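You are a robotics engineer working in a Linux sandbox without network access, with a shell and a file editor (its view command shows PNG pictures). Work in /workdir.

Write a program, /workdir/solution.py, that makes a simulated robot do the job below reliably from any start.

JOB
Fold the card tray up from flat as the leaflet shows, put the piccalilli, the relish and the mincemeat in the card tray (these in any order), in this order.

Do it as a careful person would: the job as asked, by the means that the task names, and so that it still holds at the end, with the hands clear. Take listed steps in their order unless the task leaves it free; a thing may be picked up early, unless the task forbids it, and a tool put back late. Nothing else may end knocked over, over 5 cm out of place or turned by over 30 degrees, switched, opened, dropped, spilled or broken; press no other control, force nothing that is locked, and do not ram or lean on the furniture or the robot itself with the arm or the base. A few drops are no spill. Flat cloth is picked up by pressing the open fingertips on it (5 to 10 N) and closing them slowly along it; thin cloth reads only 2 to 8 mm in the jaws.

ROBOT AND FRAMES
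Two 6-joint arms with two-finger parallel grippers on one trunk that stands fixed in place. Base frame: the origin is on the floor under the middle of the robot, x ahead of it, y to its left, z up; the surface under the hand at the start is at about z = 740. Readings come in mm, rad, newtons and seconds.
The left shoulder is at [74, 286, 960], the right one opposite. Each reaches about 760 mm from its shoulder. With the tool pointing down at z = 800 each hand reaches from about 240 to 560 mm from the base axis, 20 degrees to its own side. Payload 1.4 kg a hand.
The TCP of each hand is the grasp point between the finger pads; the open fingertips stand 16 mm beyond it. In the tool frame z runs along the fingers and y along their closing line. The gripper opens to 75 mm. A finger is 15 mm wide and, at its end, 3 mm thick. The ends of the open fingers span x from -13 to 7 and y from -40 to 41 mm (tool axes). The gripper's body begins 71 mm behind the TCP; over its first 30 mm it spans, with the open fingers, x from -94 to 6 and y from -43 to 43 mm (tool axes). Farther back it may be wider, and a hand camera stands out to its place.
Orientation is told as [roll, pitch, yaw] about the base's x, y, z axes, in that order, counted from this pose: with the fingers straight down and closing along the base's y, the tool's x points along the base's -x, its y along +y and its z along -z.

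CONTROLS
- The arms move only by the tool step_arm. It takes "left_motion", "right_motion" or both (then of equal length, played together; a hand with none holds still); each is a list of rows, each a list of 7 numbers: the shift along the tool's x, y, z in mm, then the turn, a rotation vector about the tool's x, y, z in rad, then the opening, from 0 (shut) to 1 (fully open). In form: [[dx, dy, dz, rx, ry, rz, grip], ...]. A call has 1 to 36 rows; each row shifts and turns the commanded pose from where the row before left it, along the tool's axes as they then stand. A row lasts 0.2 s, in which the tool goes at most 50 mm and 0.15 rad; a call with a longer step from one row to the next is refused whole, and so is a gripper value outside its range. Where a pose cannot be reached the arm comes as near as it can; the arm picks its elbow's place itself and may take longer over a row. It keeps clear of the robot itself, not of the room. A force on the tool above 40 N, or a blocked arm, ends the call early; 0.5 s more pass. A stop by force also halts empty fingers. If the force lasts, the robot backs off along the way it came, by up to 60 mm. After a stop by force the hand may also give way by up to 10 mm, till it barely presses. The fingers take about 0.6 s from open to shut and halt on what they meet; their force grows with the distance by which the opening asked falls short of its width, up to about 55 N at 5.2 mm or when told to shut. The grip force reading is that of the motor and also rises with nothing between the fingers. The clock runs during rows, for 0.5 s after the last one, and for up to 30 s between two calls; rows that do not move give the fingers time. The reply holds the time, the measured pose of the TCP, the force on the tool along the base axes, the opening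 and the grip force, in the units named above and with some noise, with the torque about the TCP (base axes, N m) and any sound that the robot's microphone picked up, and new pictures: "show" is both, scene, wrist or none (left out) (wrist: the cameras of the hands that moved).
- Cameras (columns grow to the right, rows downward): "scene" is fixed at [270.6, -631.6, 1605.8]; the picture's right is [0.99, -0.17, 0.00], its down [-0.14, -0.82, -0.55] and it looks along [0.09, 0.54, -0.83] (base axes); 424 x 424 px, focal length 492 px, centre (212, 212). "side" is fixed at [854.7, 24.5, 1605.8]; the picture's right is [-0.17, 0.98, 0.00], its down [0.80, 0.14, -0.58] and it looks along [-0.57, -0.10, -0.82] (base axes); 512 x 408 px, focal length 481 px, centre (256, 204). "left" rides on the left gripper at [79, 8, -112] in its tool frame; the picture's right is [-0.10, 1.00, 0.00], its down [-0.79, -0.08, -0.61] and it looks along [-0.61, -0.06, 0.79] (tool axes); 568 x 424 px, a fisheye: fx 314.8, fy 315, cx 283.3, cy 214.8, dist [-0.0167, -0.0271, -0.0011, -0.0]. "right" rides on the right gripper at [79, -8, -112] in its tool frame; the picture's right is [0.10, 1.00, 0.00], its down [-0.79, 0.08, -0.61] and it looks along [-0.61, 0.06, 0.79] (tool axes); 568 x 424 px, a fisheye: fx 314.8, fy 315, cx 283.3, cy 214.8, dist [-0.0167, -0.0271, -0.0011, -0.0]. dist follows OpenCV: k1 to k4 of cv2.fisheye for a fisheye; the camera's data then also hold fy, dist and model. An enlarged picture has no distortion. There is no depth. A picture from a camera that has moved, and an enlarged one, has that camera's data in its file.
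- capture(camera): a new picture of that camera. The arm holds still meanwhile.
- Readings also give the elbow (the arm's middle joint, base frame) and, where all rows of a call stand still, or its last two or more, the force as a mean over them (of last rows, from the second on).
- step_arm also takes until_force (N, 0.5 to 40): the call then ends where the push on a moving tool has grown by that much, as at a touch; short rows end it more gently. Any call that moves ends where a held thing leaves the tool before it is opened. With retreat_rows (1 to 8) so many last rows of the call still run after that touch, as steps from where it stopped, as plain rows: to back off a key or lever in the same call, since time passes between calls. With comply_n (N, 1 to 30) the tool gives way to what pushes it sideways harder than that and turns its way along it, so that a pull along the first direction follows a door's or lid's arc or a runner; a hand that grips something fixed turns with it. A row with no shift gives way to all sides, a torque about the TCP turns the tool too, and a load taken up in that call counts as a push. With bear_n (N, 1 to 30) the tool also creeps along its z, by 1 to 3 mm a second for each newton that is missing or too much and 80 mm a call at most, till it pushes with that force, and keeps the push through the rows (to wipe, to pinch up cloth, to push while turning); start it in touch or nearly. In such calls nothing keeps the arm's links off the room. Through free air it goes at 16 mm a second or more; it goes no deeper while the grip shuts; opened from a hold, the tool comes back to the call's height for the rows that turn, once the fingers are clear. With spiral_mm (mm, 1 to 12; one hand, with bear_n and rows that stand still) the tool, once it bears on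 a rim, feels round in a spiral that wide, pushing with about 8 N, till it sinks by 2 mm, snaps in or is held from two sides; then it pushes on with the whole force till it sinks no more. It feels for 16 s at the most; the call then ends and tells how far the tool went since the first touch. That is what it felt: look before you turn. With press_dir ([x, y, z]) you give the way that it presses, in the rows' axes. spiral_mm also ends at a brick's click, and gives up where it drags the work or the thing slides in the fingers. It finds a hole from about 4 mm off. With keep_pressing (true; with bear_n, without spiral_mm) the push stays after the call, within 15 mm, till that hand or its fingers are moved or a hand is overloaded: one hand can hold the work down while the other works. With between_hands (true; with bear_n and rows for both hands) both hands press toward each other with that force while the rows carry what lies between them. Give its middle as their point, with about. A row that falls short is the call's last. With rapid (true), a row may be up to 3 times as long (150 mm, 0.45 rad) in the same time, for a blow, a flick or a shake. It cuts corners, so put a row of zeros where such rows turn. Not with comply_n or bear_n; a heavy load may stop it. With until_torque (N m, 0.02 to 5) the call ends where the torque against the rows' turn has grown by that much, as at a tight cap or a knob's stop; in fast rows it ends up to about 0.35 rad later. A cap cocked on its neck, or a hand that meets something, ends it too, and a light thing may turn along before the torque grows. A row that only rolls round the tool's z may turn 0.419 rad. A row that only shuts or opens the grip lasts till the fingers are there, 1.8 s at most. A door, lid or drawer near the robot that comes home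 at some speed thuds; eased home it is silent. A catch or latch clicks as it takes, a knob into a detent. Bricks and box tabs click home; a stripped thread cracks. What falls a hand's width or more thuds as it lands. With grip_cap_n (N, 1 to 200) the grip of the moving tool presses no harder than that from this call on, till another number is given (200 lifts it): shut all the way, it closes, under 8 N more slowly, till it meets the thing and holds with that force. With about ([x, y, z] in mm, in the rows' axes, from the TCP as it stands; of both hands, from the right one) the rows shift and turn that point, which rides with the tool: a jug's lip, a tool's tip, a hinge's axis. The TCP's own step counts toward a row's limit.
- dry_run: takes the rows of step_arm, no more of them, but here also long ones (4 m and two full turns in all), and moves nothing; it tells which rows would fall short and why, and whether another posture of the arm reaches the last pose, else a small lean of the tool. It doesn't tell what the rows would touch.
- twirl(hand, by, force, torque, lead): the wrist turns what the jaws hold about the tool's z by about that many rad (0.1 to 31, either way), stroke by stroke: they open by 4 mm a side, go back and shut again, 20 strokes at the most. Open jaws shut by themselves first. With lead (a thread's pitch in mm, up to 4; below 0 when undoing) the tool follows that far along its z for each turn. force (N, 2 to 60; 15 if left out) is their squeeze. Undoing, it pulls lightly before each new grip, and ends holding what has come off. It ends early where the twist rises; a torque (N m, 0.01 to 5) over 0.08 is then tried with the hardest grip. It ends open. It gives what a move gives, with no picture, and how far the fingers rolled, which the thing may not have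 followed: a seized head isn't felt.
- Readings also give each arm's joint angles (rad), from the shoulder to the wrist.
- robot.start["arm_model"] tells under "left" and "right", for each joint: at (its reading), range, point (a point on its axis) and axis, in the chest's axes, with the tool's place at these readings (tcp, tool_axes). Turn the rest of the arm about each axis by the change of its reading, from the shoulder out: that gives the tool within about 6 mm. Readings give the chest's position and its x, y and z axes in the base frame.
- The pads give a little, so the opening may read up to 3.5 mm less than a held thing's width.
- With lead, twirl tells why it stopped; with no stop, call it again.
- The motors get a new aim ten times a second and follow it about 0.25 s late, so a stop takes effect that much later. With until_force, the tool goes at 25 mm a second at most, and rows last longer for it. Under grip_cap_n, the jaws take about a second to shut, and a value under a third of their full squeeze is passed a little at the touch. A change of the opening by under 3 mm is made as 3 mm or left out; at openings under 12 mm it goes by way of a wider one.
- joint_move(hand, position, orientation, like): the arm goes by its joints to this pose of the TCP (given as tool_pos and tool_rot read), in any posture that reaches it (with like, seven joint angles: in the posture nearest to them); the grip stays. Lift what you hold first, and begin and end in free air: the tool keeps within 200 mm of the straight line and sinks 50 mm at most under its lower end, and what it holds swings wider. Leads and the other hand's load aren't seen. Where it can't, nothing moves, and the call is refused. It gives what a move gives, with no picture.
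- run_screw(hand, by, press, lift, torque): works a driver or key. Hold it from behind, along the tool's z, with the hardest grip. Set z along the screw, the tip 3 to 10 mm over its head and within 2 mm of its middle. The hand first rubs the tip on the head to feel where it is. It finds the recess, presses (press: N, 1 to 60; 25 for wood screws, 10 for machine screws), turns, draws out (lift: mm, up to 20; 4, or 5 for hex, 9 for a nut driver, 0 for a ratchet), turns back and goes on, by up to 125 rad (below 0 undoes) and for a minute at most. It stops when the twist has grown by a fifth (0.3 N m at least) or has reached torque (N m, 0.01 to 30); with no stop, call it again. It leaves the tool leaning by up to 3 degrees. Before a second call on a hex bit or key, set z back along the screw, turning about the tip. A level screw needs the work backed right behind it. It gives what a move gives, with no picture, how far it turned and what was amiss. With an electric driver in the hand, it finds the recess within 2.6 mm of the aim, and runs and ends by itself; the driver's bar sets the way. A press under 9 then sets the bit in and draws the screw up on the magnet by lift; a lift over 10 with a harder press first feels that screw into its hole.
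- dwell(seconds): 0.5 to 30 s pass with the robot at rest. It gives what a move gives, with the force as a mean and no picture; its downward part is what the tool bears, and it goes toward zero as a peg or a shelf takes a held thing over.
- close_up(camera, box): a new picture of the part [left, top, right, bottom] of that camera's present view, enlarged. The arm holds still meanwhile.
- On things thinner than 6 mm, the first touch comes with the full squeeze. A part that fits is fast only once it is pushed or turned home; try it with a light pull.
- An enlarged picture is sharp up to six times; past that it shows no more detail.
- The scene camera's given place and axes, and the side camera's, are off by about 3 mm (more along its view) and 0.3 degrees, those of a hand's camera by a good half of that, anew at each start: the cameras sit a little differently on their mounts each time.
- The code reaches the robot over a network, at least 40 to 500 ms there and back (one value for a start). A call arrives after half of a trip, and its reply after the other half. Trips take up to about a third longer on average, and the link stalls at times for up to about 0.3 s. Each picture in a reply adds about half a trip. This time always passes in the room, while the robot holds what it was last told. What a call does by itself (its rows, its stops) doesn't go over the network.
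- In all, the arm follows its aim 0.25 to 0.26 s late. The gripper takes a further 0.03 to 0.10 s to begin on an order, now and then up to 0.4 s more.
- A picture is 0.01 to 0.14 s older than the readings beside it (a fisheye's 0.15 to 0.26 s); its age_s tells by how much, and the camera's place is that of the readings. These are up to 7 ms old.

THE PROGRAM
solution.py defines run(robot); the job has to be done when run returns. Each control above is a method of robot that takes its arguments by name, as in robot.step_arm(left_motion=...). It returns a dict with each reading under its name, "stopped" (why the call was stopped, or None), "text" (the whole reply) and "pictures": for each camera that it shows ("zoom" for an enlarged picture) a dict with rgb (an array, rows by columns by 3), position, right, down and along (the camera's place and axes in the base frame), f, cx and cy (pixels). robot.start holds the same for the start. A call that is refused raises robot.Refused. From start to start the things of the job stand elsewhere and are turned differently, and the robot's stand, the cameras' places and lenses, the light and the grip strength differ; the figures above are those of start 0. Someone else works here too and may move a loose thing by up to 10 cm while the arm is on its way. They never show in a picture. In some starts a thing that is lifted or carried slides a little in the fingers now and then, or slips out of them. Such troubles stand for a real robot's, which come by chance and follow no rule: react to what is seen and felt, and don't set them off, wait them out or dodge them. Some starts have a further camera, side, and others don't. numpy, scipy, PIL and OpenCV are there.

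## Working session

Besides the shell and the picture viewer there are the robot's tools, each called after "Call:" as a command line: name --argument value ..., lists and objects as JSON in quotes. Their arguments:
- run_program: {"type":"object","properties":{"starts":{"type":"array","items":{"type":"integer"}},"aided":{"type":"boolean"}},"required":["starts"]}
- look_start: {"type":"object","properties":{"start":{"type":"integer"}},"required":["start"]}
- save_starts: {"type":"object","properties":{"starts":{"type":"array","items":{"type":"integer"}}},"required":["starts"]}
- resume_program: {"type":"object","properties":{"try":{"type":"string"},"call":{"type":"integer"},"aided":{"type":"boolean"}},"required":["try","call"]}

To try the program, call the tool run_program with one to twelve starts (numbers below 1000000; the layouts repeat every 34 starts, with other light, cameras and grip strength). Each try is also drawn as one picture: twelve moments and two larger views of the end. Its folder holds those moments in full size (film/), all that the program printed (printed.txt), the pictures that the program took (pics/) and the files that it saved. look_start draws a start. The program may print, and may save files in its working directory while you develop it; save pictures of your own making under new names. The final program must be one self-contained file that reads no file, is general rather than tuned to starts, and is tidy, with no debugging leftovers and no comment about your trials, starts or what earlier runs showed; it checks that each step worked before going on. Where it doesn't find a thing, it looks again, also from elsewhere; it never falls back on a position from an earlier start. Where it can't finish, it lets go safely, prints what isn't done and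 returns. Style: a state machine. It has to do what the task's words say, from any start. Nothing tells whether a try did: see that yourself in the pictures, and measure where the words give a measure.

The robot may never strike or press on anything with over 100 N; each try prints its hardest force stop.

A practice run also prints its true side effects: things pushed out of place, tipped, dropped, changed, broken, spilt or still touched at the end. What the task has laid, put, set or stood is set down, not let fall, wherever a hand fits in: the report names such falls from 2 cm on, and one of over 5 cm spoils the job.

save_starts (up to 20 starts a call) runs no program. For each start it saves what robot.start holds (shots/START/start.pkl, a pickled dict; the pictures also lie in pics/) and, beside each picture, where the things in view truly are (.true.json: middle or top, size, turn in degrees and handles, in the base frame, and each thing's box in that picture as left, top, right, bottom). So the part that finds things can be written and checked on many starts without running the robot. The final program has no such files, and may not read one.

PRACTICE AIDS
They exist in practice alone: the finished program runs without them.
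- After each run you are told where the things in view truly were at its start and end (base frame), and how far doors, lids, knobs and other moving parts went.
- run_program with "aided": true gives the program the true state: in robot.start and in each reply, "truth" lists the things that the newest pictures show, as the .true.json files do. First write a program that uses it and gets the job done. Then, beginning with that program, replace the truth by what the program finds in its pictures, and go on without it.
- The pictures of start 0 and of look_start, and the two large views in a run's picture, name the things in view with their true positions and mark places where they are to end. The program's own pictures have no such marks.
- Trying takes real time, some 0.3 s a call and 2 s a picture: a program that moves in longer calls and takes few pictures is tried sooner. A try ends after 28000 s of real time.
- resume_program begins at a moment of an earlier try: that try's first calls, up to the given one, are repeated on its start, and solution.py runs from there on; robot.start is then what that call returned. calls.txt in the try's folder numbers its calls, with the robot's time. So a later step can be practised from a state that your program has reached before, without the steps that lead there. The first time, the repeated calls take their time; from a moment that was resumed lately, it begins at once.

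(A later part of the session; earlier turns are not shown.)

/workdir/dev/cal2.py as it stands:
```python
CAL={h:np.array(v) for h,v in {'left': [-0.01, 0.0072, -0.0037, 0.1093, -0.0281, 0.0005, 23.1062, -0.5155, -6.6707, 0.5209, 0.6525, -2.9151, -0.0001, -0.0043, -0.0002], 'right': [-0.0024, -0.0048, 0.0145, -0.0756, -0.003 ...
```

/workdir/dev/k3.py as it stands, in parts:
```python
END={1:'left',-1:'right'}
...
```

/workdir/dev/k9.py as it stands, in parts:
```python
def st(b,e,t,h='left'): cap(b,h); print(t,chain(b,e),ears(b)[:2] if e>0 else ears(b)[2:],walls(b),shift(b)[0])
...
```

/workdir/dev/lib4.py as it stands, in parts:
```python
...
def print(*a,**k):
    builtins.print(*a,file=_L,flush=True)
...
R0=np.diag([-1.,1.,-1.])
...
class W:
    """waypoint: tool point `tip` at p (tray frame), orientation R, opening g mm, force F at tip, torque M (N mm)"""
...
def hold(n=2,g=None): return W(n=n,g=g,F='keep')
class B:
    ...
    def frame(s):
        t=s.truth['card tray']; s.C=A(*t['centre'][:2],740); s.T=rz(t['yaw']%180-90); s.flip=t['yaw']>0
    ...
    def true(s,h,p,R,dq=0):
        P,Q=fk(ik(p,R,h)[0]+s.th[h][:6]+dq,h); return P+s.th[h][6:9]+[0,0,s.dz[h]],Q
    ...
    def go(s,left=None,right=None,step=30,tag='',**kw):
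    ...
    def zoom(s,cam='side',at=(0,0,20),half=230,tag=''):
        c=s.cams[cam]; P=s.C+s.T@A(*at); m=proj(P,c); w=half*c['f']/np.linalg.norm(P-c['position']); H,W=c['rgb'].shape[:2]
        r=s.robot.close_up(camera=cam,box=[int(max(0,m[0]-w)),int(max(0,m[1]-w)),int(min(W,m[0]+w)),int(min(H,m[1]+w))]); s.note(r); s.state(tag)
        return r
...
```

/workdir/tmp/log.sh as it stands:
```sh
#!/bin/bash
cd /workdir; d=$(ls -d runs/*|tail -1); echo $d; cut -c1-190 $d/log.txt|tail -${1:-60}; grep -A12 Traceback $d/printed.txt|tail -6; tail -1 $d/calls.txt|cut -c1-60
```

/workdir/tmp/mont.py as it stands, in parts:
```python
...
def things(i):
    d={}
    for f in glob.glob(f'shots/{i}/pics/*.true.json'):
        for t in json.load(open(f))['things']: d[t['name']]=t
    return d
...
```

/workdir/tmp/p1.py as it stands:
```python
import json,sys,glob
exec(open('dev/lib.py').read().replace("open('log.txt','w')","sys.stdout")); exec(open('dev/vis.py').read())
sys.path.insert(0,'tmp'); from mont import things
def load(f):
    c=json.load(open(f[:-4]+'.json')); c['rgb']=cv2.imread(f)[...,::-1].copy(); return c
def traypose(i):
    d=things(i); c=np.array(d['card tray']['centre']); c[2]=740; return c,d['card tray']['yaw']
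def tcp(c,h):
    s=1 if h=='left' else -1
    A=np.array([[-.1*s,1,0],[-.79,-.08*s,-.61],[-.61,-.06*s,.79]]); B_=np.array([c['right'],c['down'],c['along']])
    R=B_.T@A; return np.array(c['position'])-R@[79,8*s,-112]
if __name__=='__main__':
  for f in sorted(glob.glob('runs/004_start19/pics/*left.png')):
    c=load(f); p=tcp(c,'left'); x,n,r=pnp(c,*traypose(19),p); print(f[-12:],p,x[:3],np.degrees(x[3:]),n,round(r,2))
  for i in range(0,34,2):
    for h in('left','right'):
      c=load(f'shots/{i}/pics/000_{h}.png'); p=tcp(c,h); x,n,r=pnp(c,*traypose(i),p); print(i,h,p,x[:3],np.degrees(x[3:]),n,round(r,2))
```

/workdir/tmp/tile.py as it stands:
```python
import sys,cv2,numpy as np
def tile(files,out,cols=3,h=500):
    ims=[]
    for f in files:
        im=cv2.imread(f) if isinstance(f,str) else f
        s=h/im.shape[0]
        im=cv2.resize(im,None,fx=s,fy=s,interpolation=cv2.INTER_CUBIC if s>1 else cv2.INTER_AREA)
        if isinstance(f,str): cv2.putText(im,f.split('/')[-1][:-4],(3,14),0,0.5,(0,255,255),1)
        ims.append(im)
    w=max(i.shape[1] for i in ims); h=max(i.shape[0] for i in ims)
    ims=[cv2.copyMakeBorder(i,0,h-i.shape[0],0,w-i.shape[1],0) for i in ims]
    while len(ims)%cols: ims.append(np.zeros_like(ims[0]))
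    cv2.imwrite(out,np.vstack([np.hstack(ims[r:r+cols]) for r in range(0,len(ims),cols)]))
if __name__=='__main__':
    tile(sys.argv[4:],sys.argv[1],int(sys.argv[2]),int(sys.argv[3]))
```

```bash
cd /workdir; ls runs/071_start2/pics | tail -12; python3 tmp/tile.py tmp/a.png 3 420 $(ls runs/071_start2/pics/*.png | tail -6); grep -n -i "click" runs/071_start2/*.txt | head
```

```text
196_left.json
196_left.png
198_left.json
198_left.png
200_left.json
200_left.png
202_left.json
202_left.png
203_zoom.json
203_zoom.png
206_left.json
206_left.png
```

View /workdir/tmp/a.png

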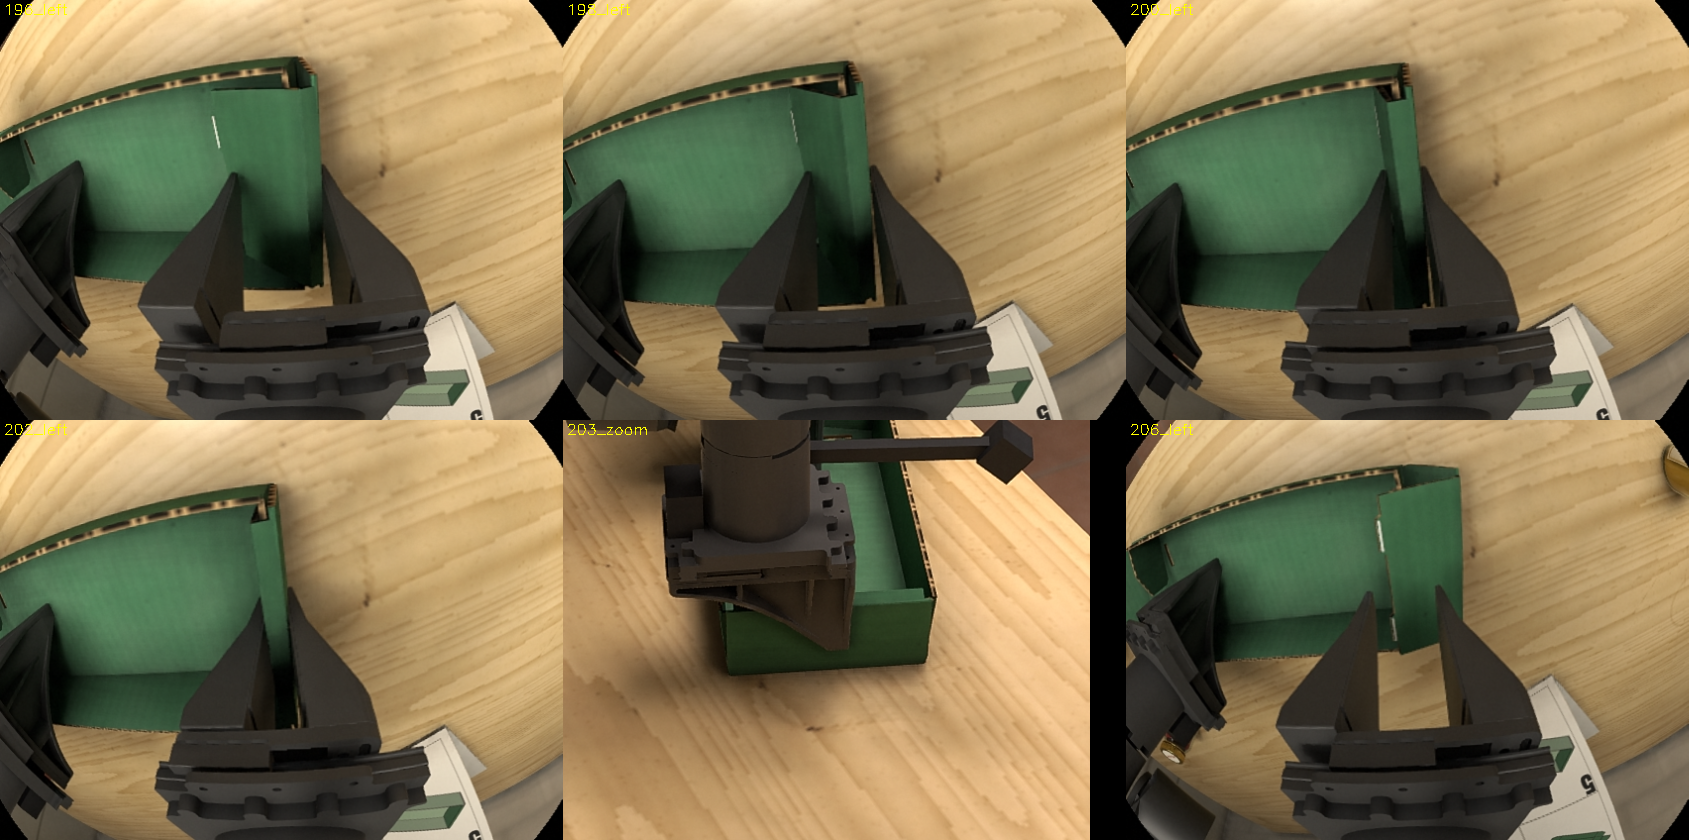

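```bash
cd /workdir
tail -12 runs/071_start2/calls.txt | cut -c1-50
cat > dev/e45.py <<'E'
def run(robot):
    b=B(robot,CAL,(3.1,3.4)); b.frame(); e=1; h='left'
    def mv(z,w,F=None,n=3,u=110): return W((0,e*u,z),R0,w,n,None,F and (0,0,-F))
    for L in ([mv(20,12)],[mv(36,12)],[mv(33,9)],[mv(29,9,6)],[mv(25,9,10)],[mv(20,9,14)],[mv(15,9,14)],[mv(12,6,20)]):
        r=b.go(left=L+[hold(2)],tag='dn'); st(b,e,'dn')
    b.zoom(at=(0,e*110,30),half=120)
    b.go(**{h:[W((0,e*110,18),R0,30,4),hold(1),W((0,e*110,90),R0,30,4)]}); st(b,e,'rel')
E
tmp/mk.sh dev/k5.py dev/k6.py dev/k7.py dev/k9.py dev/k11.py dev/k12.py dev/e45.py
```

```text
156 376.3 s capture
157 378.1 s step_arm
158 378.4 s capture
159 380.8 s step_arm
160 381.1 s capture
161 383.0 s step_arm
162 383.3 s capture
163 385.7 s step_arm
164 386.0 s capture
165 386.5 s close_up
166 389.9 s step_arm
167 390.3 s capture
```

Call:
resume_program --try "071_start2" --call 162 --aided true

```text
start 2: the program ran to its end; ended at 409 s after 22 calls; force stops 0; side effects: fete tray is still touched; picture: runs/072_start2/film.png
truly, at the start (base frame, mm): card tray middle [433.0, -54.0, 741.0], turned 94.0 degrees; piccalilli middle [446.0, 307.0, 775.0], turned -116.0 degrees; card tray inside top [429.0, -54.0, 743.0], turned 94.0 degrees; relish middle [494.0, -391.0, 775.0], turned -99.0 degrees; mincemeat middle [315.0, -364.0, 775.0], turned -59.0 degrees; card tray right back ear middle [345.0, 75.0, 741.0], turned to -0.0 degrees (shut 90.0, open 0.0); card tray back wall middle [353.0, -60.0, 741.0], turned to -0.0 degrees (shut 90.0, open 0.0); card tray right outer wall middle [424.0, 83.0, 741.0], turned to 0.0 degrees (shut 90.0, open 0.0); card tray right wall top middle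 [422.0, 110.0, 741.0], turned to -0.0 degrees (shut 90.0, open 0.0); card tray right inner wall middle [420.0, 137.0, 741.0], turned to -0.0 degrees (shut 90.0, open 0.0); card tray left back ear middle [363.0, -194.0, 741.0], turned to 0.0 degrees (shut 90.0, open 0.0); card tray left inner wall middle [446.0, -245.0, 741.0], turned to -0.0 degrees (shut 90.0, open 0.0); card tray right front ear middle [503.0, 85.0, 741.0], turned to 0.0 degrees (shut 90.0, open 0.0); card tray left wall top middle [445.0, -219.0, 741.0], turned to -0.0 degrees (shut 90.0, open 0.0); card tray left outer wall middle [443.0, -191.0, 741.0], turned to 0.0 degrees (shut 90.0, open 0.0); card tray front wall middle [514.0, -49.0, 741.0], turned to -0.0 degrees (shut 90.0, open 0.0)
truly, at the end (base frame, mm): card tray middle [385.0, -58.0, 741.0], turned 68.0 degrees; piccalilli middle [446.0, 307.0, 775.0], turned -116.0 degrees; card tray inside top [381.0, -57.0, 743.0], turned 68.0 degrees; relish middle [494.0, -391.0, 775.0], turned -99.0 degrees; mincemeat middle [315.0, -364.0, 775.0], turned -59.0 degrees; card tray right wall top middle [427.0, 44.0, 791.0], turned to 72.7 degrees (shut 90.0, open 0.0); card tray left back ear middle [311.0, -150.0, 766.0], turned to 83.6 degrees (shut 90.0, open 0.0); card tray left front ear middle [374.0, -177.0, 766.0], turned to 80.3 degrees (shut 90.0, open 0.0); card tray right inner wall middle [426.0, 40.0, 768.0], turned to 106.1 degrees (shut 90.0, open 0.0); card tray back wall middle [331.0, -36.0, 766.0], turned to 85.0 degrees (shut 90.0, open 0.0); card tray right outer wall middle [428.0, 47.0, 766.0], turned to 89.7 degrees (shut 90.0, open 0.0); card tray right back ear middle [395.0, 56.0, 766.0], turned to 89.5 degrees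 (shut 90.0, open 0.0); card tray right front ear middle [459.0, 31.0, 766.0], turned to 89.5 degrees (shut 90.0, open 0.0); card tray front wall middle [439.0, -81.0, 766.0], turned to 84.8 degrees (shut 90.0, open 0.0); card tray left outer wall middle [333.0, -186.0, 742.0], turned to 0.0 degrees (shut 90.0, open 0.0); card tray left wall top middle [323.0, -211.0, 742.0], turned to 0.7 degrees (shut 90.0, open 0.0)
truly, parts that move: card tray right back ear turns from 90 (shut) to 0 (open) degrees: -0 at the start, -13.3 to 154.4 on the way, 89.5 at the end; card tray back wall turns from 90 (shut) to 0 (open) degrees: -0 at the start, -0 to 87.4 on the way, 85 at the end; card tray right outer wall turns from 90 (shut) to 0 (open) degrees: 0 at the start, 0 to 90 on the way, 89.7 at the end; card tray right wall top turns from 90 (shut) to 0 (open) degrees: -0 at the start, -2.1 to 76.7 on the way, 72.7 at the end; card tray right inner wall turns from 90 (shut) to 0 (open) degrees: -0 at the start, -0 to 110.3 on the way, 106.1 at the end; card tray left back ear turns from 90 (shut) to 0 (open) degrees: 0 at the start, -13.3 to 154.6 on the way, 83.6 at the end; card tray left inner wall turns from 90 (shut) to 0 (open) degrees: -0 at the start, -0 to 39.7 on the way, 39.7 at the end; card tray right front ear turns from 90 (shut) to 0 (open) degrees: 0 at the start, -13.3 to 155.4 on the way, 89.5 at the end
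```

```bash
cd /workdir; tmp/log.sh 70
```

```text
runs/072_start2
dn l p [ -5.3 109.8  18.7] e [-5.3 -0.2 -1.3] ea [-0.2  1.1  0.3] F [2.5 1.8 0.9] w 11.5 gf 2.6 
dn [89.5, 69.9, 106.0] [89.3, 89.5] [84.8, 85.1] [0. 0. 1.]
dn l p [ -1.5 109.8  28.7] e [-1.5 -0.2 -7.3] ea [-0.3  0.4  0. ] F [-0.5  2.   4. ] w 11.5 gf 2.0 
dn [89.5, 68.5, 106.1] [89.3, 89.4] [84.8, 85.0] [0. 0. 1.]
dn l p [ -1.1 110.6  30.4] e [-1.1  0.6 -2.6] ea [-0.2  0.6 -0.1] F [-0.  -0.7 -0.5] w 9.5 gf 4.1 stopped in row 4 (left hand): the held thing left the tool; 
dn [89.9, 69.2, 110.3] [89.3, 89.5] [84.8, 85.0] [0. 0. 1.]
dn l p [ -5.3 111.3  27.5] e [-5.3  1.3 -1.5] ea [ 0.1  1.2 -0.2] F [ 5.3 -1.  -4. ] w 9.2 gf 4.3 
dn [89.9, 70.2, 109.7] [89.3, 89.5] [84.8, 85.0] [0. 0. 1.]
dn l p [ -3.  110.8  22.2] e [-3.   0.8 -2.8] ea [ 0.1  0.7 -0.3] F [ 1.8  0.  -6.4] w 9.2 gf 3.9 
dn [89.9, 71.8, 108.3] [89.3, 89.5] [84.8, 85.0] [1. 1. 1.]
dn l p [ -1.8 111.1  14.3] e [-1.8  1.1 -5.7] ea [ 0.3  0.5 -0.1] F [ 0.6  0.9 -6.4] w 9.2 gf 4.1 
dn [89.8, 73.3, 106.9] [89.3, 89.5] [84.8, 85.0] [1. 1. 1.]
dn l p [ -1.8 111.2   9.4] e [-1.8  1.2 -5.6] ea [ 0.3  0.5 -0.2] F [ 0.5  0.7 -6.7] w 9.2 gf 3.6 
dn [89.8, 73.5, 106.7] [89.3, 89.5] [84.8, 85.0] [1. 1. 1.]
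dn l p [  1.2 110.8   9.4] e [ 1.2  0.8 -2.6] ea [ 0.1 -0.3 -0.2] F [ -3.    0.9 -17.6] w 9.0 gf 21.6 
dn [89.9, 74.0, 106.3] [89.3, 89.5] [84.8, 85.0] [1. 1. 1.]
  ==  fw=85 bw=85 rfe=84 rbe=80 riw=40 rwt=1 lfe=90 lbe=90 liw=106 low=90 lwt=74 [1. 1. 1.] 68.0 0
rel [89.7, 72.7, 106.1] [89.5, 89.5] [84.8, 85.0] [0. 2. 1.]
184 408.7 s capture
```

```bash
cd /workdir; 
cat > dev/e46.py <<'E'
def run(robot):
    b=B(robot,CAL,(3.1,3.4)); b.frame(); e=1; h='left'
    def mv(z,w,F=None,n=3,u=109,x=0): return W((x,e*u,z),R0,w,n,None,F and (0,0,-F))
    b.go(left=[mv(75,0),hold(2),mv(58,0)])
    for L in ([mv(48,0)],[mv(51,0,10)],[mv(51,0,18)],[mv(51,0,26)],[mv(70,0)]):
        r=b.go(left=L+[hold(2)],tag='dn'); st(b,e,'dn')
    print(r['text']); print(r.keys())
    b.zoom(at=(0,e*110,30),half=120)
E
tmp/mk.sh dev/k5.py dev/k6.py dev/k7.py dev/k9.py dev/k11.py dev/k12.py dev/e46.py; cat runs/072_start2/printed.txt | tail -5;  tail -22 runs/072_start2/calls.txt | cut -c1-150
```

```text
163 384.8 s dwell
164 385.1 s capture
165 385.6 s capture
166 387.6 s step_arm
167 387.9 s capture
168 389.9 s step_arm
169 390.3 s capture
170 392.7 s step_arm
171 393.0 s capture
172 395.1 s step_arm
173 395.4 s capture
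174 397.4 s step_arm
175 397.8 s capture
176 399.8 s step_arm
177 400.2 s capture
178 402.3 s step_arm
179 402.6 s capture
180 404.6 s step_arm
181 405.0 s capture
182 405.5 s close_up
183 408.3 s step_arm
184 408.7 s capture
```

Call:
resume_program --try "072_start2" --call 184 --aided true

```text
start 2: the program ran to its end; ended at 426 s after 15 calls; force stops 0; side effects: fete tray is still touched; picture: runs/073_start2/film.png
truly, at the start (base frame, mm): card tray middle [433.0, -54.0, 741.0], turned 94.0 degrees; piccalilli middle [446.0, 307.0, 775.0], turned -116.0 degrees; card tray inside top [429.0, -54.0, 743.0], turned 94.0 degrees; relish middle [494.0, -391.0, 775.0], turned -99.0 degrees; mincemeat middle [315.0, -364.0, 775.0], turned -59.0 degrees; card tray right back ear middle [345.0, 75.0, 741.0], turned to -0.0 degrees (shut 90.0, open 0.0); card tray back wall middle [353.0, -60.0, 741.0], turned to -0.0 degrees (shut 90.0, open 0.0); card tray right outer wall middle [424.0, 83.0, 741.0], turned to 0.0 degrees (shut 90.0, open 0.0); card tray right wall top middle [422.0, 110.0, 741.0], turned to -0.0 degrees (shut 90.0, open 0.0); card tray right inner wall middle [420.0, 137.0, 741.0], turned to -0.0 degrees (shut 90.0, open 0.0); card tray left back ear middle [363.0, -194.0, 741.0], turned to 0.0 degrees (shut 90.0, open 0.0); card tray left inner wall middle [446.0, -245.0, 741.0], turned to -0.0 degrees (shut 90.0, open 0.0); card tray right front ear middle [503.0, 85.0, 741.0], turned to 0.0 degrees (shut 90.0, open 0.0); card tray left wall top middle [445.0, -219.0, 741.0], turned to -0.0 degrees (shut 90.0, open 0.0); card tray left outer wall middle [443.0, -191.0, 741.0], turned to 0.0 degrees (shut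 90.0, open 0.0); card tray front wall middle [514.0, -49.0, 741.0], turned to -0.0 degrees (shut 90.0, open 0.0)
truly, at the end (base frame, mm): card tray middle [385.0, -58.0, 741.0], turned 68.0 degrees; piccalilli middle [446.0, 307.0, 775.0], turned -116.0 degrees; card tray inside top [381.0, -57.0, 743.0], turned 68.0 degrees; relish middle [494.0, -391.0, 775.0], turned -99.0 degrees; mincemeat middle [315.0, -364.0, 775.0], turned -59.0 degrees; card tray right wall top middle [427.0, 44.0, 790.0], turned to 85.1 degrees (shut 90.0, open 0.0); card tray right inner wall middle [426.0, 40.0, 767.0], turned to 94.0 degrees (shut 90.0, open 0.0); card tray right outer wall middle [428.0, 47.0, 766.0], turned to 89.4 degrees (shut 90.0, open 0.0); card tray left back ear middle [312.0, -150.0, 765.0], turned to 83.6 degrees (shut 90.0, open 0.0); card tray right back ear middle [397.0, 56.0, 765.0], turned to 89.5 degrees (shut 90.0, open 0.0); card tray right front ear middle [457.0, 31.0, 765.0], turned to 89.5 degrees (shut 90.0, open 0.0); card tray left front ear middle [373.0, -176.0, 765.0], turned to 80.2 degrees (shut 90.0, open 0.0); card tray back wall middle [332.0, -37.0, 766.0], turned to 87.9 degrees (shut 90.0, open 0.0); card tray front wall middle [438.0, -80.0, 766.0], turned to 87.9 degrees (shut 90.0, open 0.0); card tray left outer wall middle [333.0, -186.0, 742.0], turned to 0.0 degrees (shut 90.0, open 0.0); card tray left wall top middle [323.0, -211.0, 742.0], turned to 0.7 degrees (shut 90.0, open 0.0)
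truly, parts that move: card tray right back ear turns from 90 (shut) to 0 (open) degrees: -0 at the start, -0 to 89.5 on the way, 89.5 at the end; card tray back wall turns from 90 (shut) to 0 (open) degrees: -0 at the start, -0 to 87.9 on the way, 87.9 at the end; card tray right outer wall turns from 90 (shut) to 0 (open) degrees: 0 at the start, 0 to 90 on the way, 89.4 at the end; card tray right wall top turns from 90 (shut) to 0 (open) degrees: -0 at the start, -0 to 85.4 on the way, 85.1 at the end; card tray right inner wall turns from 90 (shut) to 0 (open) degrees: -0 at the start, -0 to 110.3 on the way, 94 at the end; card tray left back ear turns from 90 (shut) to 0 (open) degrees: 0 at the start, 0 to 83.6 on the way, 83.6 at the end; card tray left inner wall turns from 90 (shut) to 0 (open) degrees: -0 at the start, -0 to -0 on the way, -0 at the end; card tray right front ear turns from 90 (shut) to 0 (open) degrees: 0 at the start, 0 to 89.5 on the way, 89.5 at the end
```

```bash
cd /workdir; tmp/log.sh 70
```

```text
runs/073_start2
dn l p [ -0.7 108.9  53.1] e [-0.7 -0.1  5.1] ea [-0.2  0.2  0.1] F [ 0.9  0.5 -2.1] w 0.0 gf 40.4 
dn [89.7, 72.7, 106.1] [89.5, 89.5] [84.8, 85.0] [0. 0. 1.]
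dn l p [ -3.8 109.9  52.3] e [-3.8  0.9  1.3] ea [0.  0.9 0.2] F [ 5.1 -0.5 -7.7] w 0.0 gf 40.7 
dn [89.5, 77.3, 101.7] [89.4, 89.5] [84.8, 85.0] [0. 0. 1.]
dn l p [  1.8 107.8  52.1] e [ 1.8 -1.2  1.1] ea [-0.2 -0.6  0.2] F [ -2.4   0.5 -16.6] w 0.0 gf 40.5 
  TEXT ['heard: click, click']
dn [89.5, 81.4, 97.6] [89.5, 89.5] [87.8, 87.8] [0. 0. 1.]
dn l p [ -0.9 108.9  51.2] e [-0.9 -0.1  0.2] ea [-0.2  0.2  0.3] F [  0.9   0.6 -22.4] w 0.0 gf 40.4 
dn [89.5, 85.4, 95.1] [89.5, 89.5] [87.9, 87.9] [0. 0. 1.]
dn l p [  1.9 107.9  70.9] e [ 1.9 -1.1  0.9] ea [-0.4 -0.5  0.3] F [-2.8  1.4  1.9] w 0.0 gf 40.4 
dn [89.4, 85.1, 94.0] [89.5, 89.5] [87.9, 87.9] [0. 0. 1.]
t: 425.1
left_tool_pos: [423.9, 28.1, 830.3]
left_tool_rot: [-0.058, -0.103, -0.368]
left_wrist_force: [2.1, -2.5, -1.9]
left_mean force: [3.03, -2.12, -2.05]
left_wrist_torque: [-0.01, -0.03, 0.01]
left_width: 0.0
left_grip_force: 40.4
left_joint angles: [0.607, 0.878, 0.0, 1.154, 0.997, 1.539, 0.237]
left_elbow: [242.9, 173.1, 1129.0]
right_tool_pos: [359.6, -108.5, 754.8]
right_tool_rot: [0.275, 0.024, -0.378]
right_wrist_force: [0.3, -0.1, 3.0]
right_mean force: [-0.19, -0.08, 3.29]
right_wrist_torque: [0.02, -0.05, -0.04]
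right_width: 0.0
right_grip_force: 39.6
right_joint angles: [0.382, 0.616, 0.0, 2.04, 0.309, 1.354, 0.784]
right_elbow: [220.2, -235.9, 1175.2]
left joints allow a turn about the tool's z of: [2.269, -1.745]
chest position: [-0.1, 0.0, 960.1]
chest axes: [[1.0, 0.0, 0.0], [0.0, 1.0, 0.0], [0.0, 0.0, 1.0]]
stops so far: 1, the hardest at 40 N
dict_keys(['stopped', 'text', 't', 'left_tool_pos', 'left_tool_rot', 'left_wrist_force', 'left_mean force', 'left_wrist_torque', 'left_width', 'left_grip_force', 'left_joint angles', 'left_e
  ==  fw=88 bw=88 rfe=84 rbe=80 rwt=1 lfe=90 lbe=90 liw=94 low=89 lwt=85 [0. 0. 1.] 68.0 0
199 425.9 s close_up
```

```bash
cd /workdir
python3 tmp/tile.py tmp/a.png 7 270 $(for i in $(seq 0 33); do ls shots/$i/pics/*scene.png; done); cat tmp/mont.py | head -20; cat tmp/top.py; python3 - <<'E'
import json
print(json.dumps(json.load(open('/workdir/shots/3/pics/000_scene.true.json')))[:1500])
E
```

```text
import pickle,json,numpy as np,cv2,glob
def things(i):
    d={}
    for f in glob.glob(f'shots/{i}/pics/*.true.json'):
        for t in json.load(open(f))['things']: d[t['name']]=t
    return d
if __name__=='__main__':
  ims=[]
  for i in range(34):
    s=pickle.load(open(f'shots/{i}/start.pkl','rb'))
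    d=things(i)
    print(i,list(s['pictures']),[ (n[:10],d[n]['centre'],d[n]['size'],d[n]['yaw']) if n=='card tray' else (n[:3],d[n]['centre'][:2],d[n]['size'][1:]) for n in ['card tray','piccalilli','relish','mincemeat'] if n in d], [n for n in d if not n.startswith('card tray') and n not in ('piccalilli','relish','mincemeat')])
    im=s['pictures']['scene']['rgb'].copy()
    im=cv2.resize(im,(424,424))
    cv2.putText(im,str(i),(5,25),0,1,(255,255,0),2)
    ims.append(im)
  while len(ims)%12: ims.append(np.zeros_like(ims[0]))
  for k in range(3):
    m=np.vstack([np.hstack(ims[k*12+r*4:k*12+r*4+4]) for r in range(3)])
    cv2.imwrite(f'tmp/m{k}.png',m[...,::-1])
import sys
exec(open('tmp/p1.py').read().split("if __name__")[0])
from tile import tile
ims=[]
for i in range(34):
    s=pickle.load(open(f'shots/{i}/start.pkl','rb')); d=things(i)
    X,Y=np.meshgrid(np.arange(800,120,-3.),np.arange(560,-480,-3.),indexing='ij'); P=np.stack([X,Y,X*0+740],-1)
    best=None
    for n in('scene','side'):
        c=s['pictures'][n]; m=proj(P,c).astype(np.float32); o=cv2.remap(c['rgb'][...,::-1],m[...,0],m[...,1],cv2.INTER_LINEAR)
        f=o.astype(float); sc=ndi.gaussian_filter(f.max(2)-f.min(2),2)
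        if best is None: best,bs=o,sc
        else: best=np.where((sc>bs)[...,None],o,best)
    best=np.ascontiguousarray(best)
    for x in(200,300,400,500,600): cv2.line(best,(0,(800-x)//3),(347,(800-x)//3),(255,0,0) if x==300 else (120,120,120))
    cv2.putText(best,str(i),(3,16),0,.6,(0,255,255),2); ims.append(best)
    if 'leaflet' in d: print(i,d['leaflet'])
tile(ims,'tmp/a.png',6,227)
{"time_s": 0.0, "things": [{"name": "card tray", "centre": [407.0, -47.0, 741.0], "size": [226.0, 113.0, 3.0], "yaw": -117.0, "tilt": 0, "foot_top_z": [740.0, 743.0], "box": [222, 198, 307, 259]}, {"name": "piccalilli", "centre": [292.0, 281.0, 775.0], "size": [52.0, 52.0, 70.0], "yaw": -128.0, "tilt": 0, "foot_top_z": [740.0, 810.0], "box": [224, 137, 238, 163]}, {"name": "card tray inside", "top": [411.0, -49.0, 743.0], "size": [182.0, 86.0], "yaw": -117.0}, {"name": "relish", "centre": [509.0, -283.0, 775.0], "size": [52.0, 52.0, 70.0], "yaw": 179.0, "tilt": 0, "foot_top_z": [740.0, 810.0], "box": [302, 267, 332, 309]}, {"name": "mincemeat", "centre": [345.0, -414.0, 775.0], "size": [52.0, 52.0, 70.0], "yaw": 45.0, "tilt": 0, "foot_top_z": [740.0, 810.0], "box": [211, 310, 242, 358]}, {"name": "card tray right wall top", "centre": [332.0, -193.0, 741.0], "moves": "turns", "axis": [-0.89, 0.46, 0.0], "pivot": [334.0, -190.0, 741.0], "now": -0.0, "shut_open": [90.0, 0.0], "box": [210, 252, 252, 273]}, {"name": "card tray right inner wall", "centre": [320.0, -217.0, 741.0], "handles": [[313.0, -231.0, 741.0]], "moves": "turns", "axis": [-0.89, 0.46, 0.0], "pivot": [331.0, -196.0, 741.0], "now": -0.0, "shut_open": [90.0, 0.0], "box": [198, 254, 251, 286]}, {"name": "card tray right outer wall", "centre": [344.0, -169.0, 741.0], "moves": "turns", "axis": [-0.89, 0.46, 0.0], "pivot": [356.0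, -148.0, 741.0], "now": 0.0, "shut_open": [90.0, 0.0], "box": [209, 241, 265, 272]}, {"na
```

View /workdir/tmp/a.png

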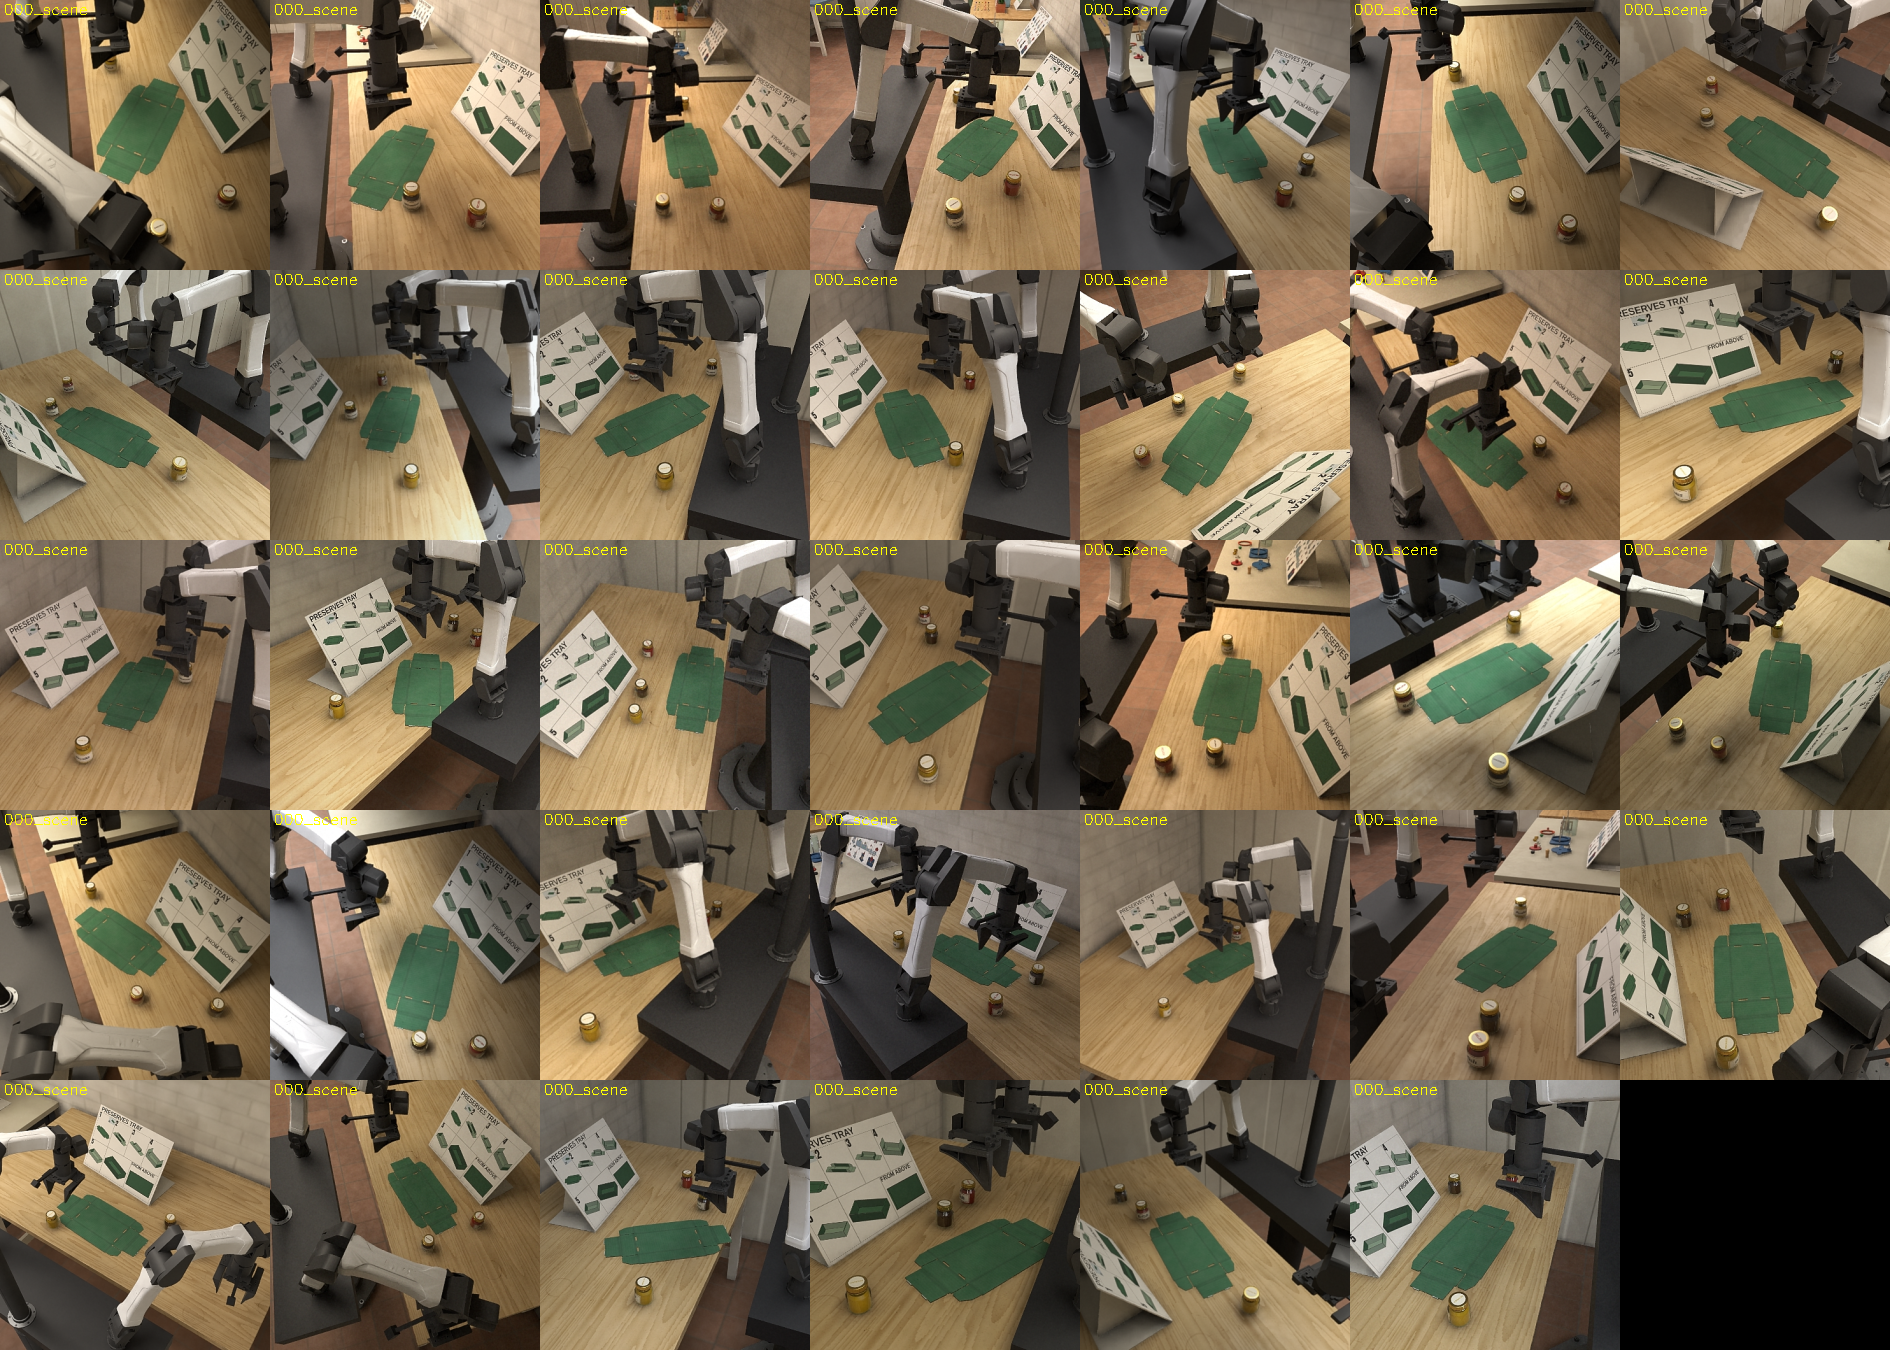

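```bash
cd /workdir; cat tmp/fitc.py | head -60; python3 -c "
import numpy as np; np.set_printoptions(precision=0,suppress=True,linewidth=150); print(np.load('tmp/caps.npy'))"; python3 - <<'E'
import sys; sys.path.insert(0,'tmp')
from mont import things
import pickle
for i in range(34):
    d=things(i); s=pickle.load(open(f'shots/{i}/start.pkl','rb')); t=d['card tray']
    print(i,[int(x) for x in t['centre'][:2]],int(t['yaw']%180),*[[int(x) for x in d[n]['centre'][:2]] for n in('piccalilli','relish','mincemeat') if n in d],'|',[int(x) for x in s['left_tool_pos']],[int(x) for x in s['right_tool_pos']])
E
```

```text
import os,re,pickle; os.chdir('/workdir/tmp')
exec(open('../dev/lib4.py').read().replace("_L=open('log.txt','w')","import sys;_L=sys.stdout"))
from scipy.optimize import least_squares
o=pickle.load(open('probe.pkl','rb')); ARM=[];BODY=[];FREE=[]
for h,fixed,start,d,t in o:
    if t.startswith('every'): FREE.append((h,fixed,(start[0]+32*d,start[1]))); continue
    if t.count('would fall short')>1 or not t.startswith(h): continue
    m=re.search(r'\(row (\d+): ([^;]*); short by ([\d.]+) mm and ([\d.]+)',t)
    if not m: continue
    k=int(m[1])
    if k<5: continue
    L=np.linalg.norm(d); p=start[0]+d*(k-3)-d/L*min(float(m[3]),L)
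    if 'other arm' in m[2]: ARM.append((h,fixed,(p,start[1])))
    elif 'body' in m[2]: BODY.append((h,(p,start[1])))
def frames(P,R,h):
    q=ik(P,R,h)[0]; Z=rv([0,0,q[0]]); b=A(60,300*SIDE[h],960); a,c=q[1],q[1]+q[2]
    S=b+Z@[20,0,0]; U=Z@rv([0,a,0]); E=S+U@[0,0,264]; Fo=Z@rv([0,c,0]); W4=E+Fo@[-60,0,245]; L=Z@rv([0,c+q[3],0]); W5=W4+L@[0,0,74]
    assert np.linalg.norm(W5+R@[44,0,166.3]-P)<1,(W5+R@[44,0,166.3]-P)
    return [(S,U),(E,Fo),(W4,L),(P,R)]
def segd(a0,a1,b0,b1):
    u,v,w=a1-a0,b1-b0,a0-b0; D=lambda x,y:(x*y).sum(-1)
    a,b,c,d,e=D(u,u)+1e-9,D(u,v),D(v,v)+1e-9,D(u,w),D(v,w); s=np.clip((b*e-c*d)/(a*c-b*b+1e-6),0,1); t=np.clip((b*s+e)/c,0,1); s=np.clip((b*t-d)/a,0,1)
    return np.linalg.norm(w+s[...,None]*u-t[...,None]*v,axis=-1)
CAPS=np.array([[0,0,0,0,0,0,264,45],[1,0,0,0,-60,0,60,48],[1,-60,0,60,-60,0,245,35],[2,0,0,0,0,0,74,45],[3,-44,0,-166,-44,0,-100,42],[3,-44,-20,-85,-44,20,-85,45],[3,-44,0,-70,0,0,5,20],[3,0,0,-120,80,0,-125,28]],float)
def world(F,C):
    O=np.array([[f[int(k)][0] for k in C[:,0]] for f in F]); R=np.array([[f[int(k)][1] for k in C[:,0]] for f in F]); return O,R
def clear(Wa,Wb,C,full=False):
    pa=[Wa[0]+np.einsum('ncij,cj->nci',Wa[1],C[:,k:k+3]) for k in(1,4)]; pb=[Wb[0]+np.einsum('ncij,cj->nci',Wb[1],C[:,k:k+3]) for k in(1,4)]
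    d=segd(pa[0][:,:,None],pa[1][:,:,None],pb[0][:,None],pb[1][:,None])-C[:,7][:,None]-C[:,7][None]
    return d if full else d.min((1,2))
if __name__=='__main__':
    print(len(ARM),len(BODY),len(FREE))
    oth=lambda h:'left' if h=='right' else 'right'
    Wa=world([frames(*m,h) for h,f,m in ARM],CAPS); Wb=world([frames(*f,oth(h)) for h,f,m in ARM],CAPS)
    d=clear(Wa,Wb,CAPS); print('init',np.percentile(d,[5,25,50,75,95]))
    def res(x):
        C=CAPS.copy(); C[:,1:]+=x.reshape(-1,7); return np.r_[clear(Wa,Wb,C),x*.04]
    x=np.zeros((len(CAPS),7)); x[:,6]=np.median(d)/2
    r=least_squares(res,x.ravel(),loss='soft_l1',f_scale=3); C=CAPS.copy(); C[:,1:]+=r.x.reshape(-1,7); print(np.round(C)); d=clear(Wa,Wb,C); print('fit',np.percentile(d,[1,5,25,50,75,95,99]))
    D=clear(Wa,Wb,C,True); import collections; print(collections.Counter(tuple(sorted(np.unravel_index(x.argmin(),x.shape))) for x in D))
    np.save('caps.npy',C)
[[   0.    0.   -0.   -0.    3.   -3.  264.   48.]
 [   1.  -42.    5.  -30.  -72.   -2.    9.   86.]
 [   1.  -63.   -4.   59.  -43.    2.  244.   29.]
 [   1.  -67.   -1.  244.  -58.    2.  258.   46.]
 [   2.  -73.    1.   51.  -75.    1.   81.   30.]
 [   2.   -0.    3.    1.  -40.  -14.   59.   16.]
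 [   3.  -53.   13. -202.  -41.   -6. -140.   26.]
 [   3.  -99.  -40.  -81.  -89.   45.  -71.    3.]
 [   3.  -18.  -45.  -79.  -15.   49.  -86.    2.]
 [   3. -100.   -0.  -56.   -2.    7.    3.    1.]
 [   3.  -16.  -10.  -48.   16.    6.   -1.    0.]
 [   3.   10.    1. -112.   92.    2. -123.    2.]]
0 [395, -37] 55 [326, 249] [576, -337] [370, -399] | [269, 45, 998] [217, -507, 984]
1 [371, -20] 58 [398, 399] [539, -308] [387, -218] | [313, 115, 952] [298, -150, 999]
2 [433, -54] 94 [446, 307] [494, -391] [315, -364] | [271, 45, 950] [295, -260, 1006]
3 [407, -47] 63 [292, 281] [509, -283] [345, -414] | [267, 51, 953] [336, -206, 952]
4 [415, 38] 77 [291, 277] [406, -294] [557, -221] | [263, 70, 978] [307, -130, 953]
5 [495, 38] 105 [405, 299] [681, -352] [564, -259] | [318, 106, 952] [313, -544, 953]
6 [386, 81] 90 [496, 335] [310, -312] [446, -203] | [306, 131, 1001] [300, -147, 1009]
7 [489, 8] 110 [404, 315] [466, -335] [591, -222] | [307, 132, 952] [307, -130, 952]
8 [430, -57] 73 [395, 297] [466, -304] [604, -58] | [266, 58, 1010] [339, -203, 952]
9 [369, 62] 53 [257, 307] [551, -177] [238, -311] | [306, 132, 975] [306, -132, 987]
10 [447, 20] 126 [243, 166] [286, -263] [443, -343] | [269, 53, 990] [325, -224, 952]
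11 [463, 48] 119 [284, 295] [431, -182] [298, 12] | [339, 201, 952] [315, -110, 953]
12 [378, -101] 103 [501, 297] [516, -432] [557, -246] | [268, 38, 953] [314, -238, 975]
13 [489, 95] 69 [385, 507] [442, -268] [499, -165] | [340, 246, 1019] [322, -86, 953]
14 [495, 14] 88 [547, 377] [422, -319] [342, -86] | [298, 150, 973] [310, -124, 953]
15 [364, 186] 124 [487, 487] [367, -184] [515, -238] | [299, 256, 1020] [267, -60, 975]
16 [423, -80] 92 [611, 129] [663, -196] [625, 16] | [253, 98, 1022] [353, -177, 952]
17 [482, 108] 57 [419, 367] [641, -281] [575, -166] | [292, 162, 1001] [309, -125, 953]
18 [497, 160] 87 [455, 423] [353, -164] [487, -117] | [334, 214, 952] [292, -415, 997]
19 [361, 47] 83 [249, 272] [277, -186] [601, -155] | [306, 131, 952] [312, -120, 997]
20 [475, 140] 116 [316, 347] [468, -218] [315, -243] | [344, 197, 952] [324, -80, 953]
21 [389, 172] 117 [359, 447] [359, -104] [591, -245] | [312, 280, 1028] [294, -409, 950]
22 [498, -112] 59 [431, 278] [559, -408] [401, -348] | [273, 20, 952] [209, -513, 1024]
23 [403, 84] 69 [288, 485] [315, -172] [311, -270] | [351, 181, 952] [269, -48, 990]
24 [491, -94] 96 [312, 157] [342, -372] [574, -359] | [269, 42, 991] [348, -323, 953]
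25 [398, -71] 67 [462, 370] [427, -290] [513, -359] | [320, 94, 953] [335, -206, 975]
26 [457, 208] 69 [436, 487] [488, -236] [482, -129] | [311, 283, 952] [296, -404, 951]
27 [378, -46] 79 [507, 216] [385, -366] [526, -313] | [371, 456, 952] [299, -257, 1023]
28 [466, 85] 86 [349, 247] [541, -318] [608, -169] | [353, 179, 952] [328, -523, 953]
29 [521, 32] 101 [423, 466] [687, -186] [461, -227] | [357, 171, 952] [337, -511, 953]
30 [502, 97] 32 [459, 375] [571, -283] [450, -145] | [300, 146, 972] [274, -447, 953]
31 [319, 95] 64 [496, 385] [467, -141] [476, 13] | [283, 179, 1004] [267, -59, 993]
32 [471, -13] 87 [434, 292] [545, -265] [580, -426] | [356, 481, 951] [342, -196, 952]
33 [526, 78] 83 [442, 331] [490, -299] [686, -191] | [304, 141, 982] [264, -458, 991]
```

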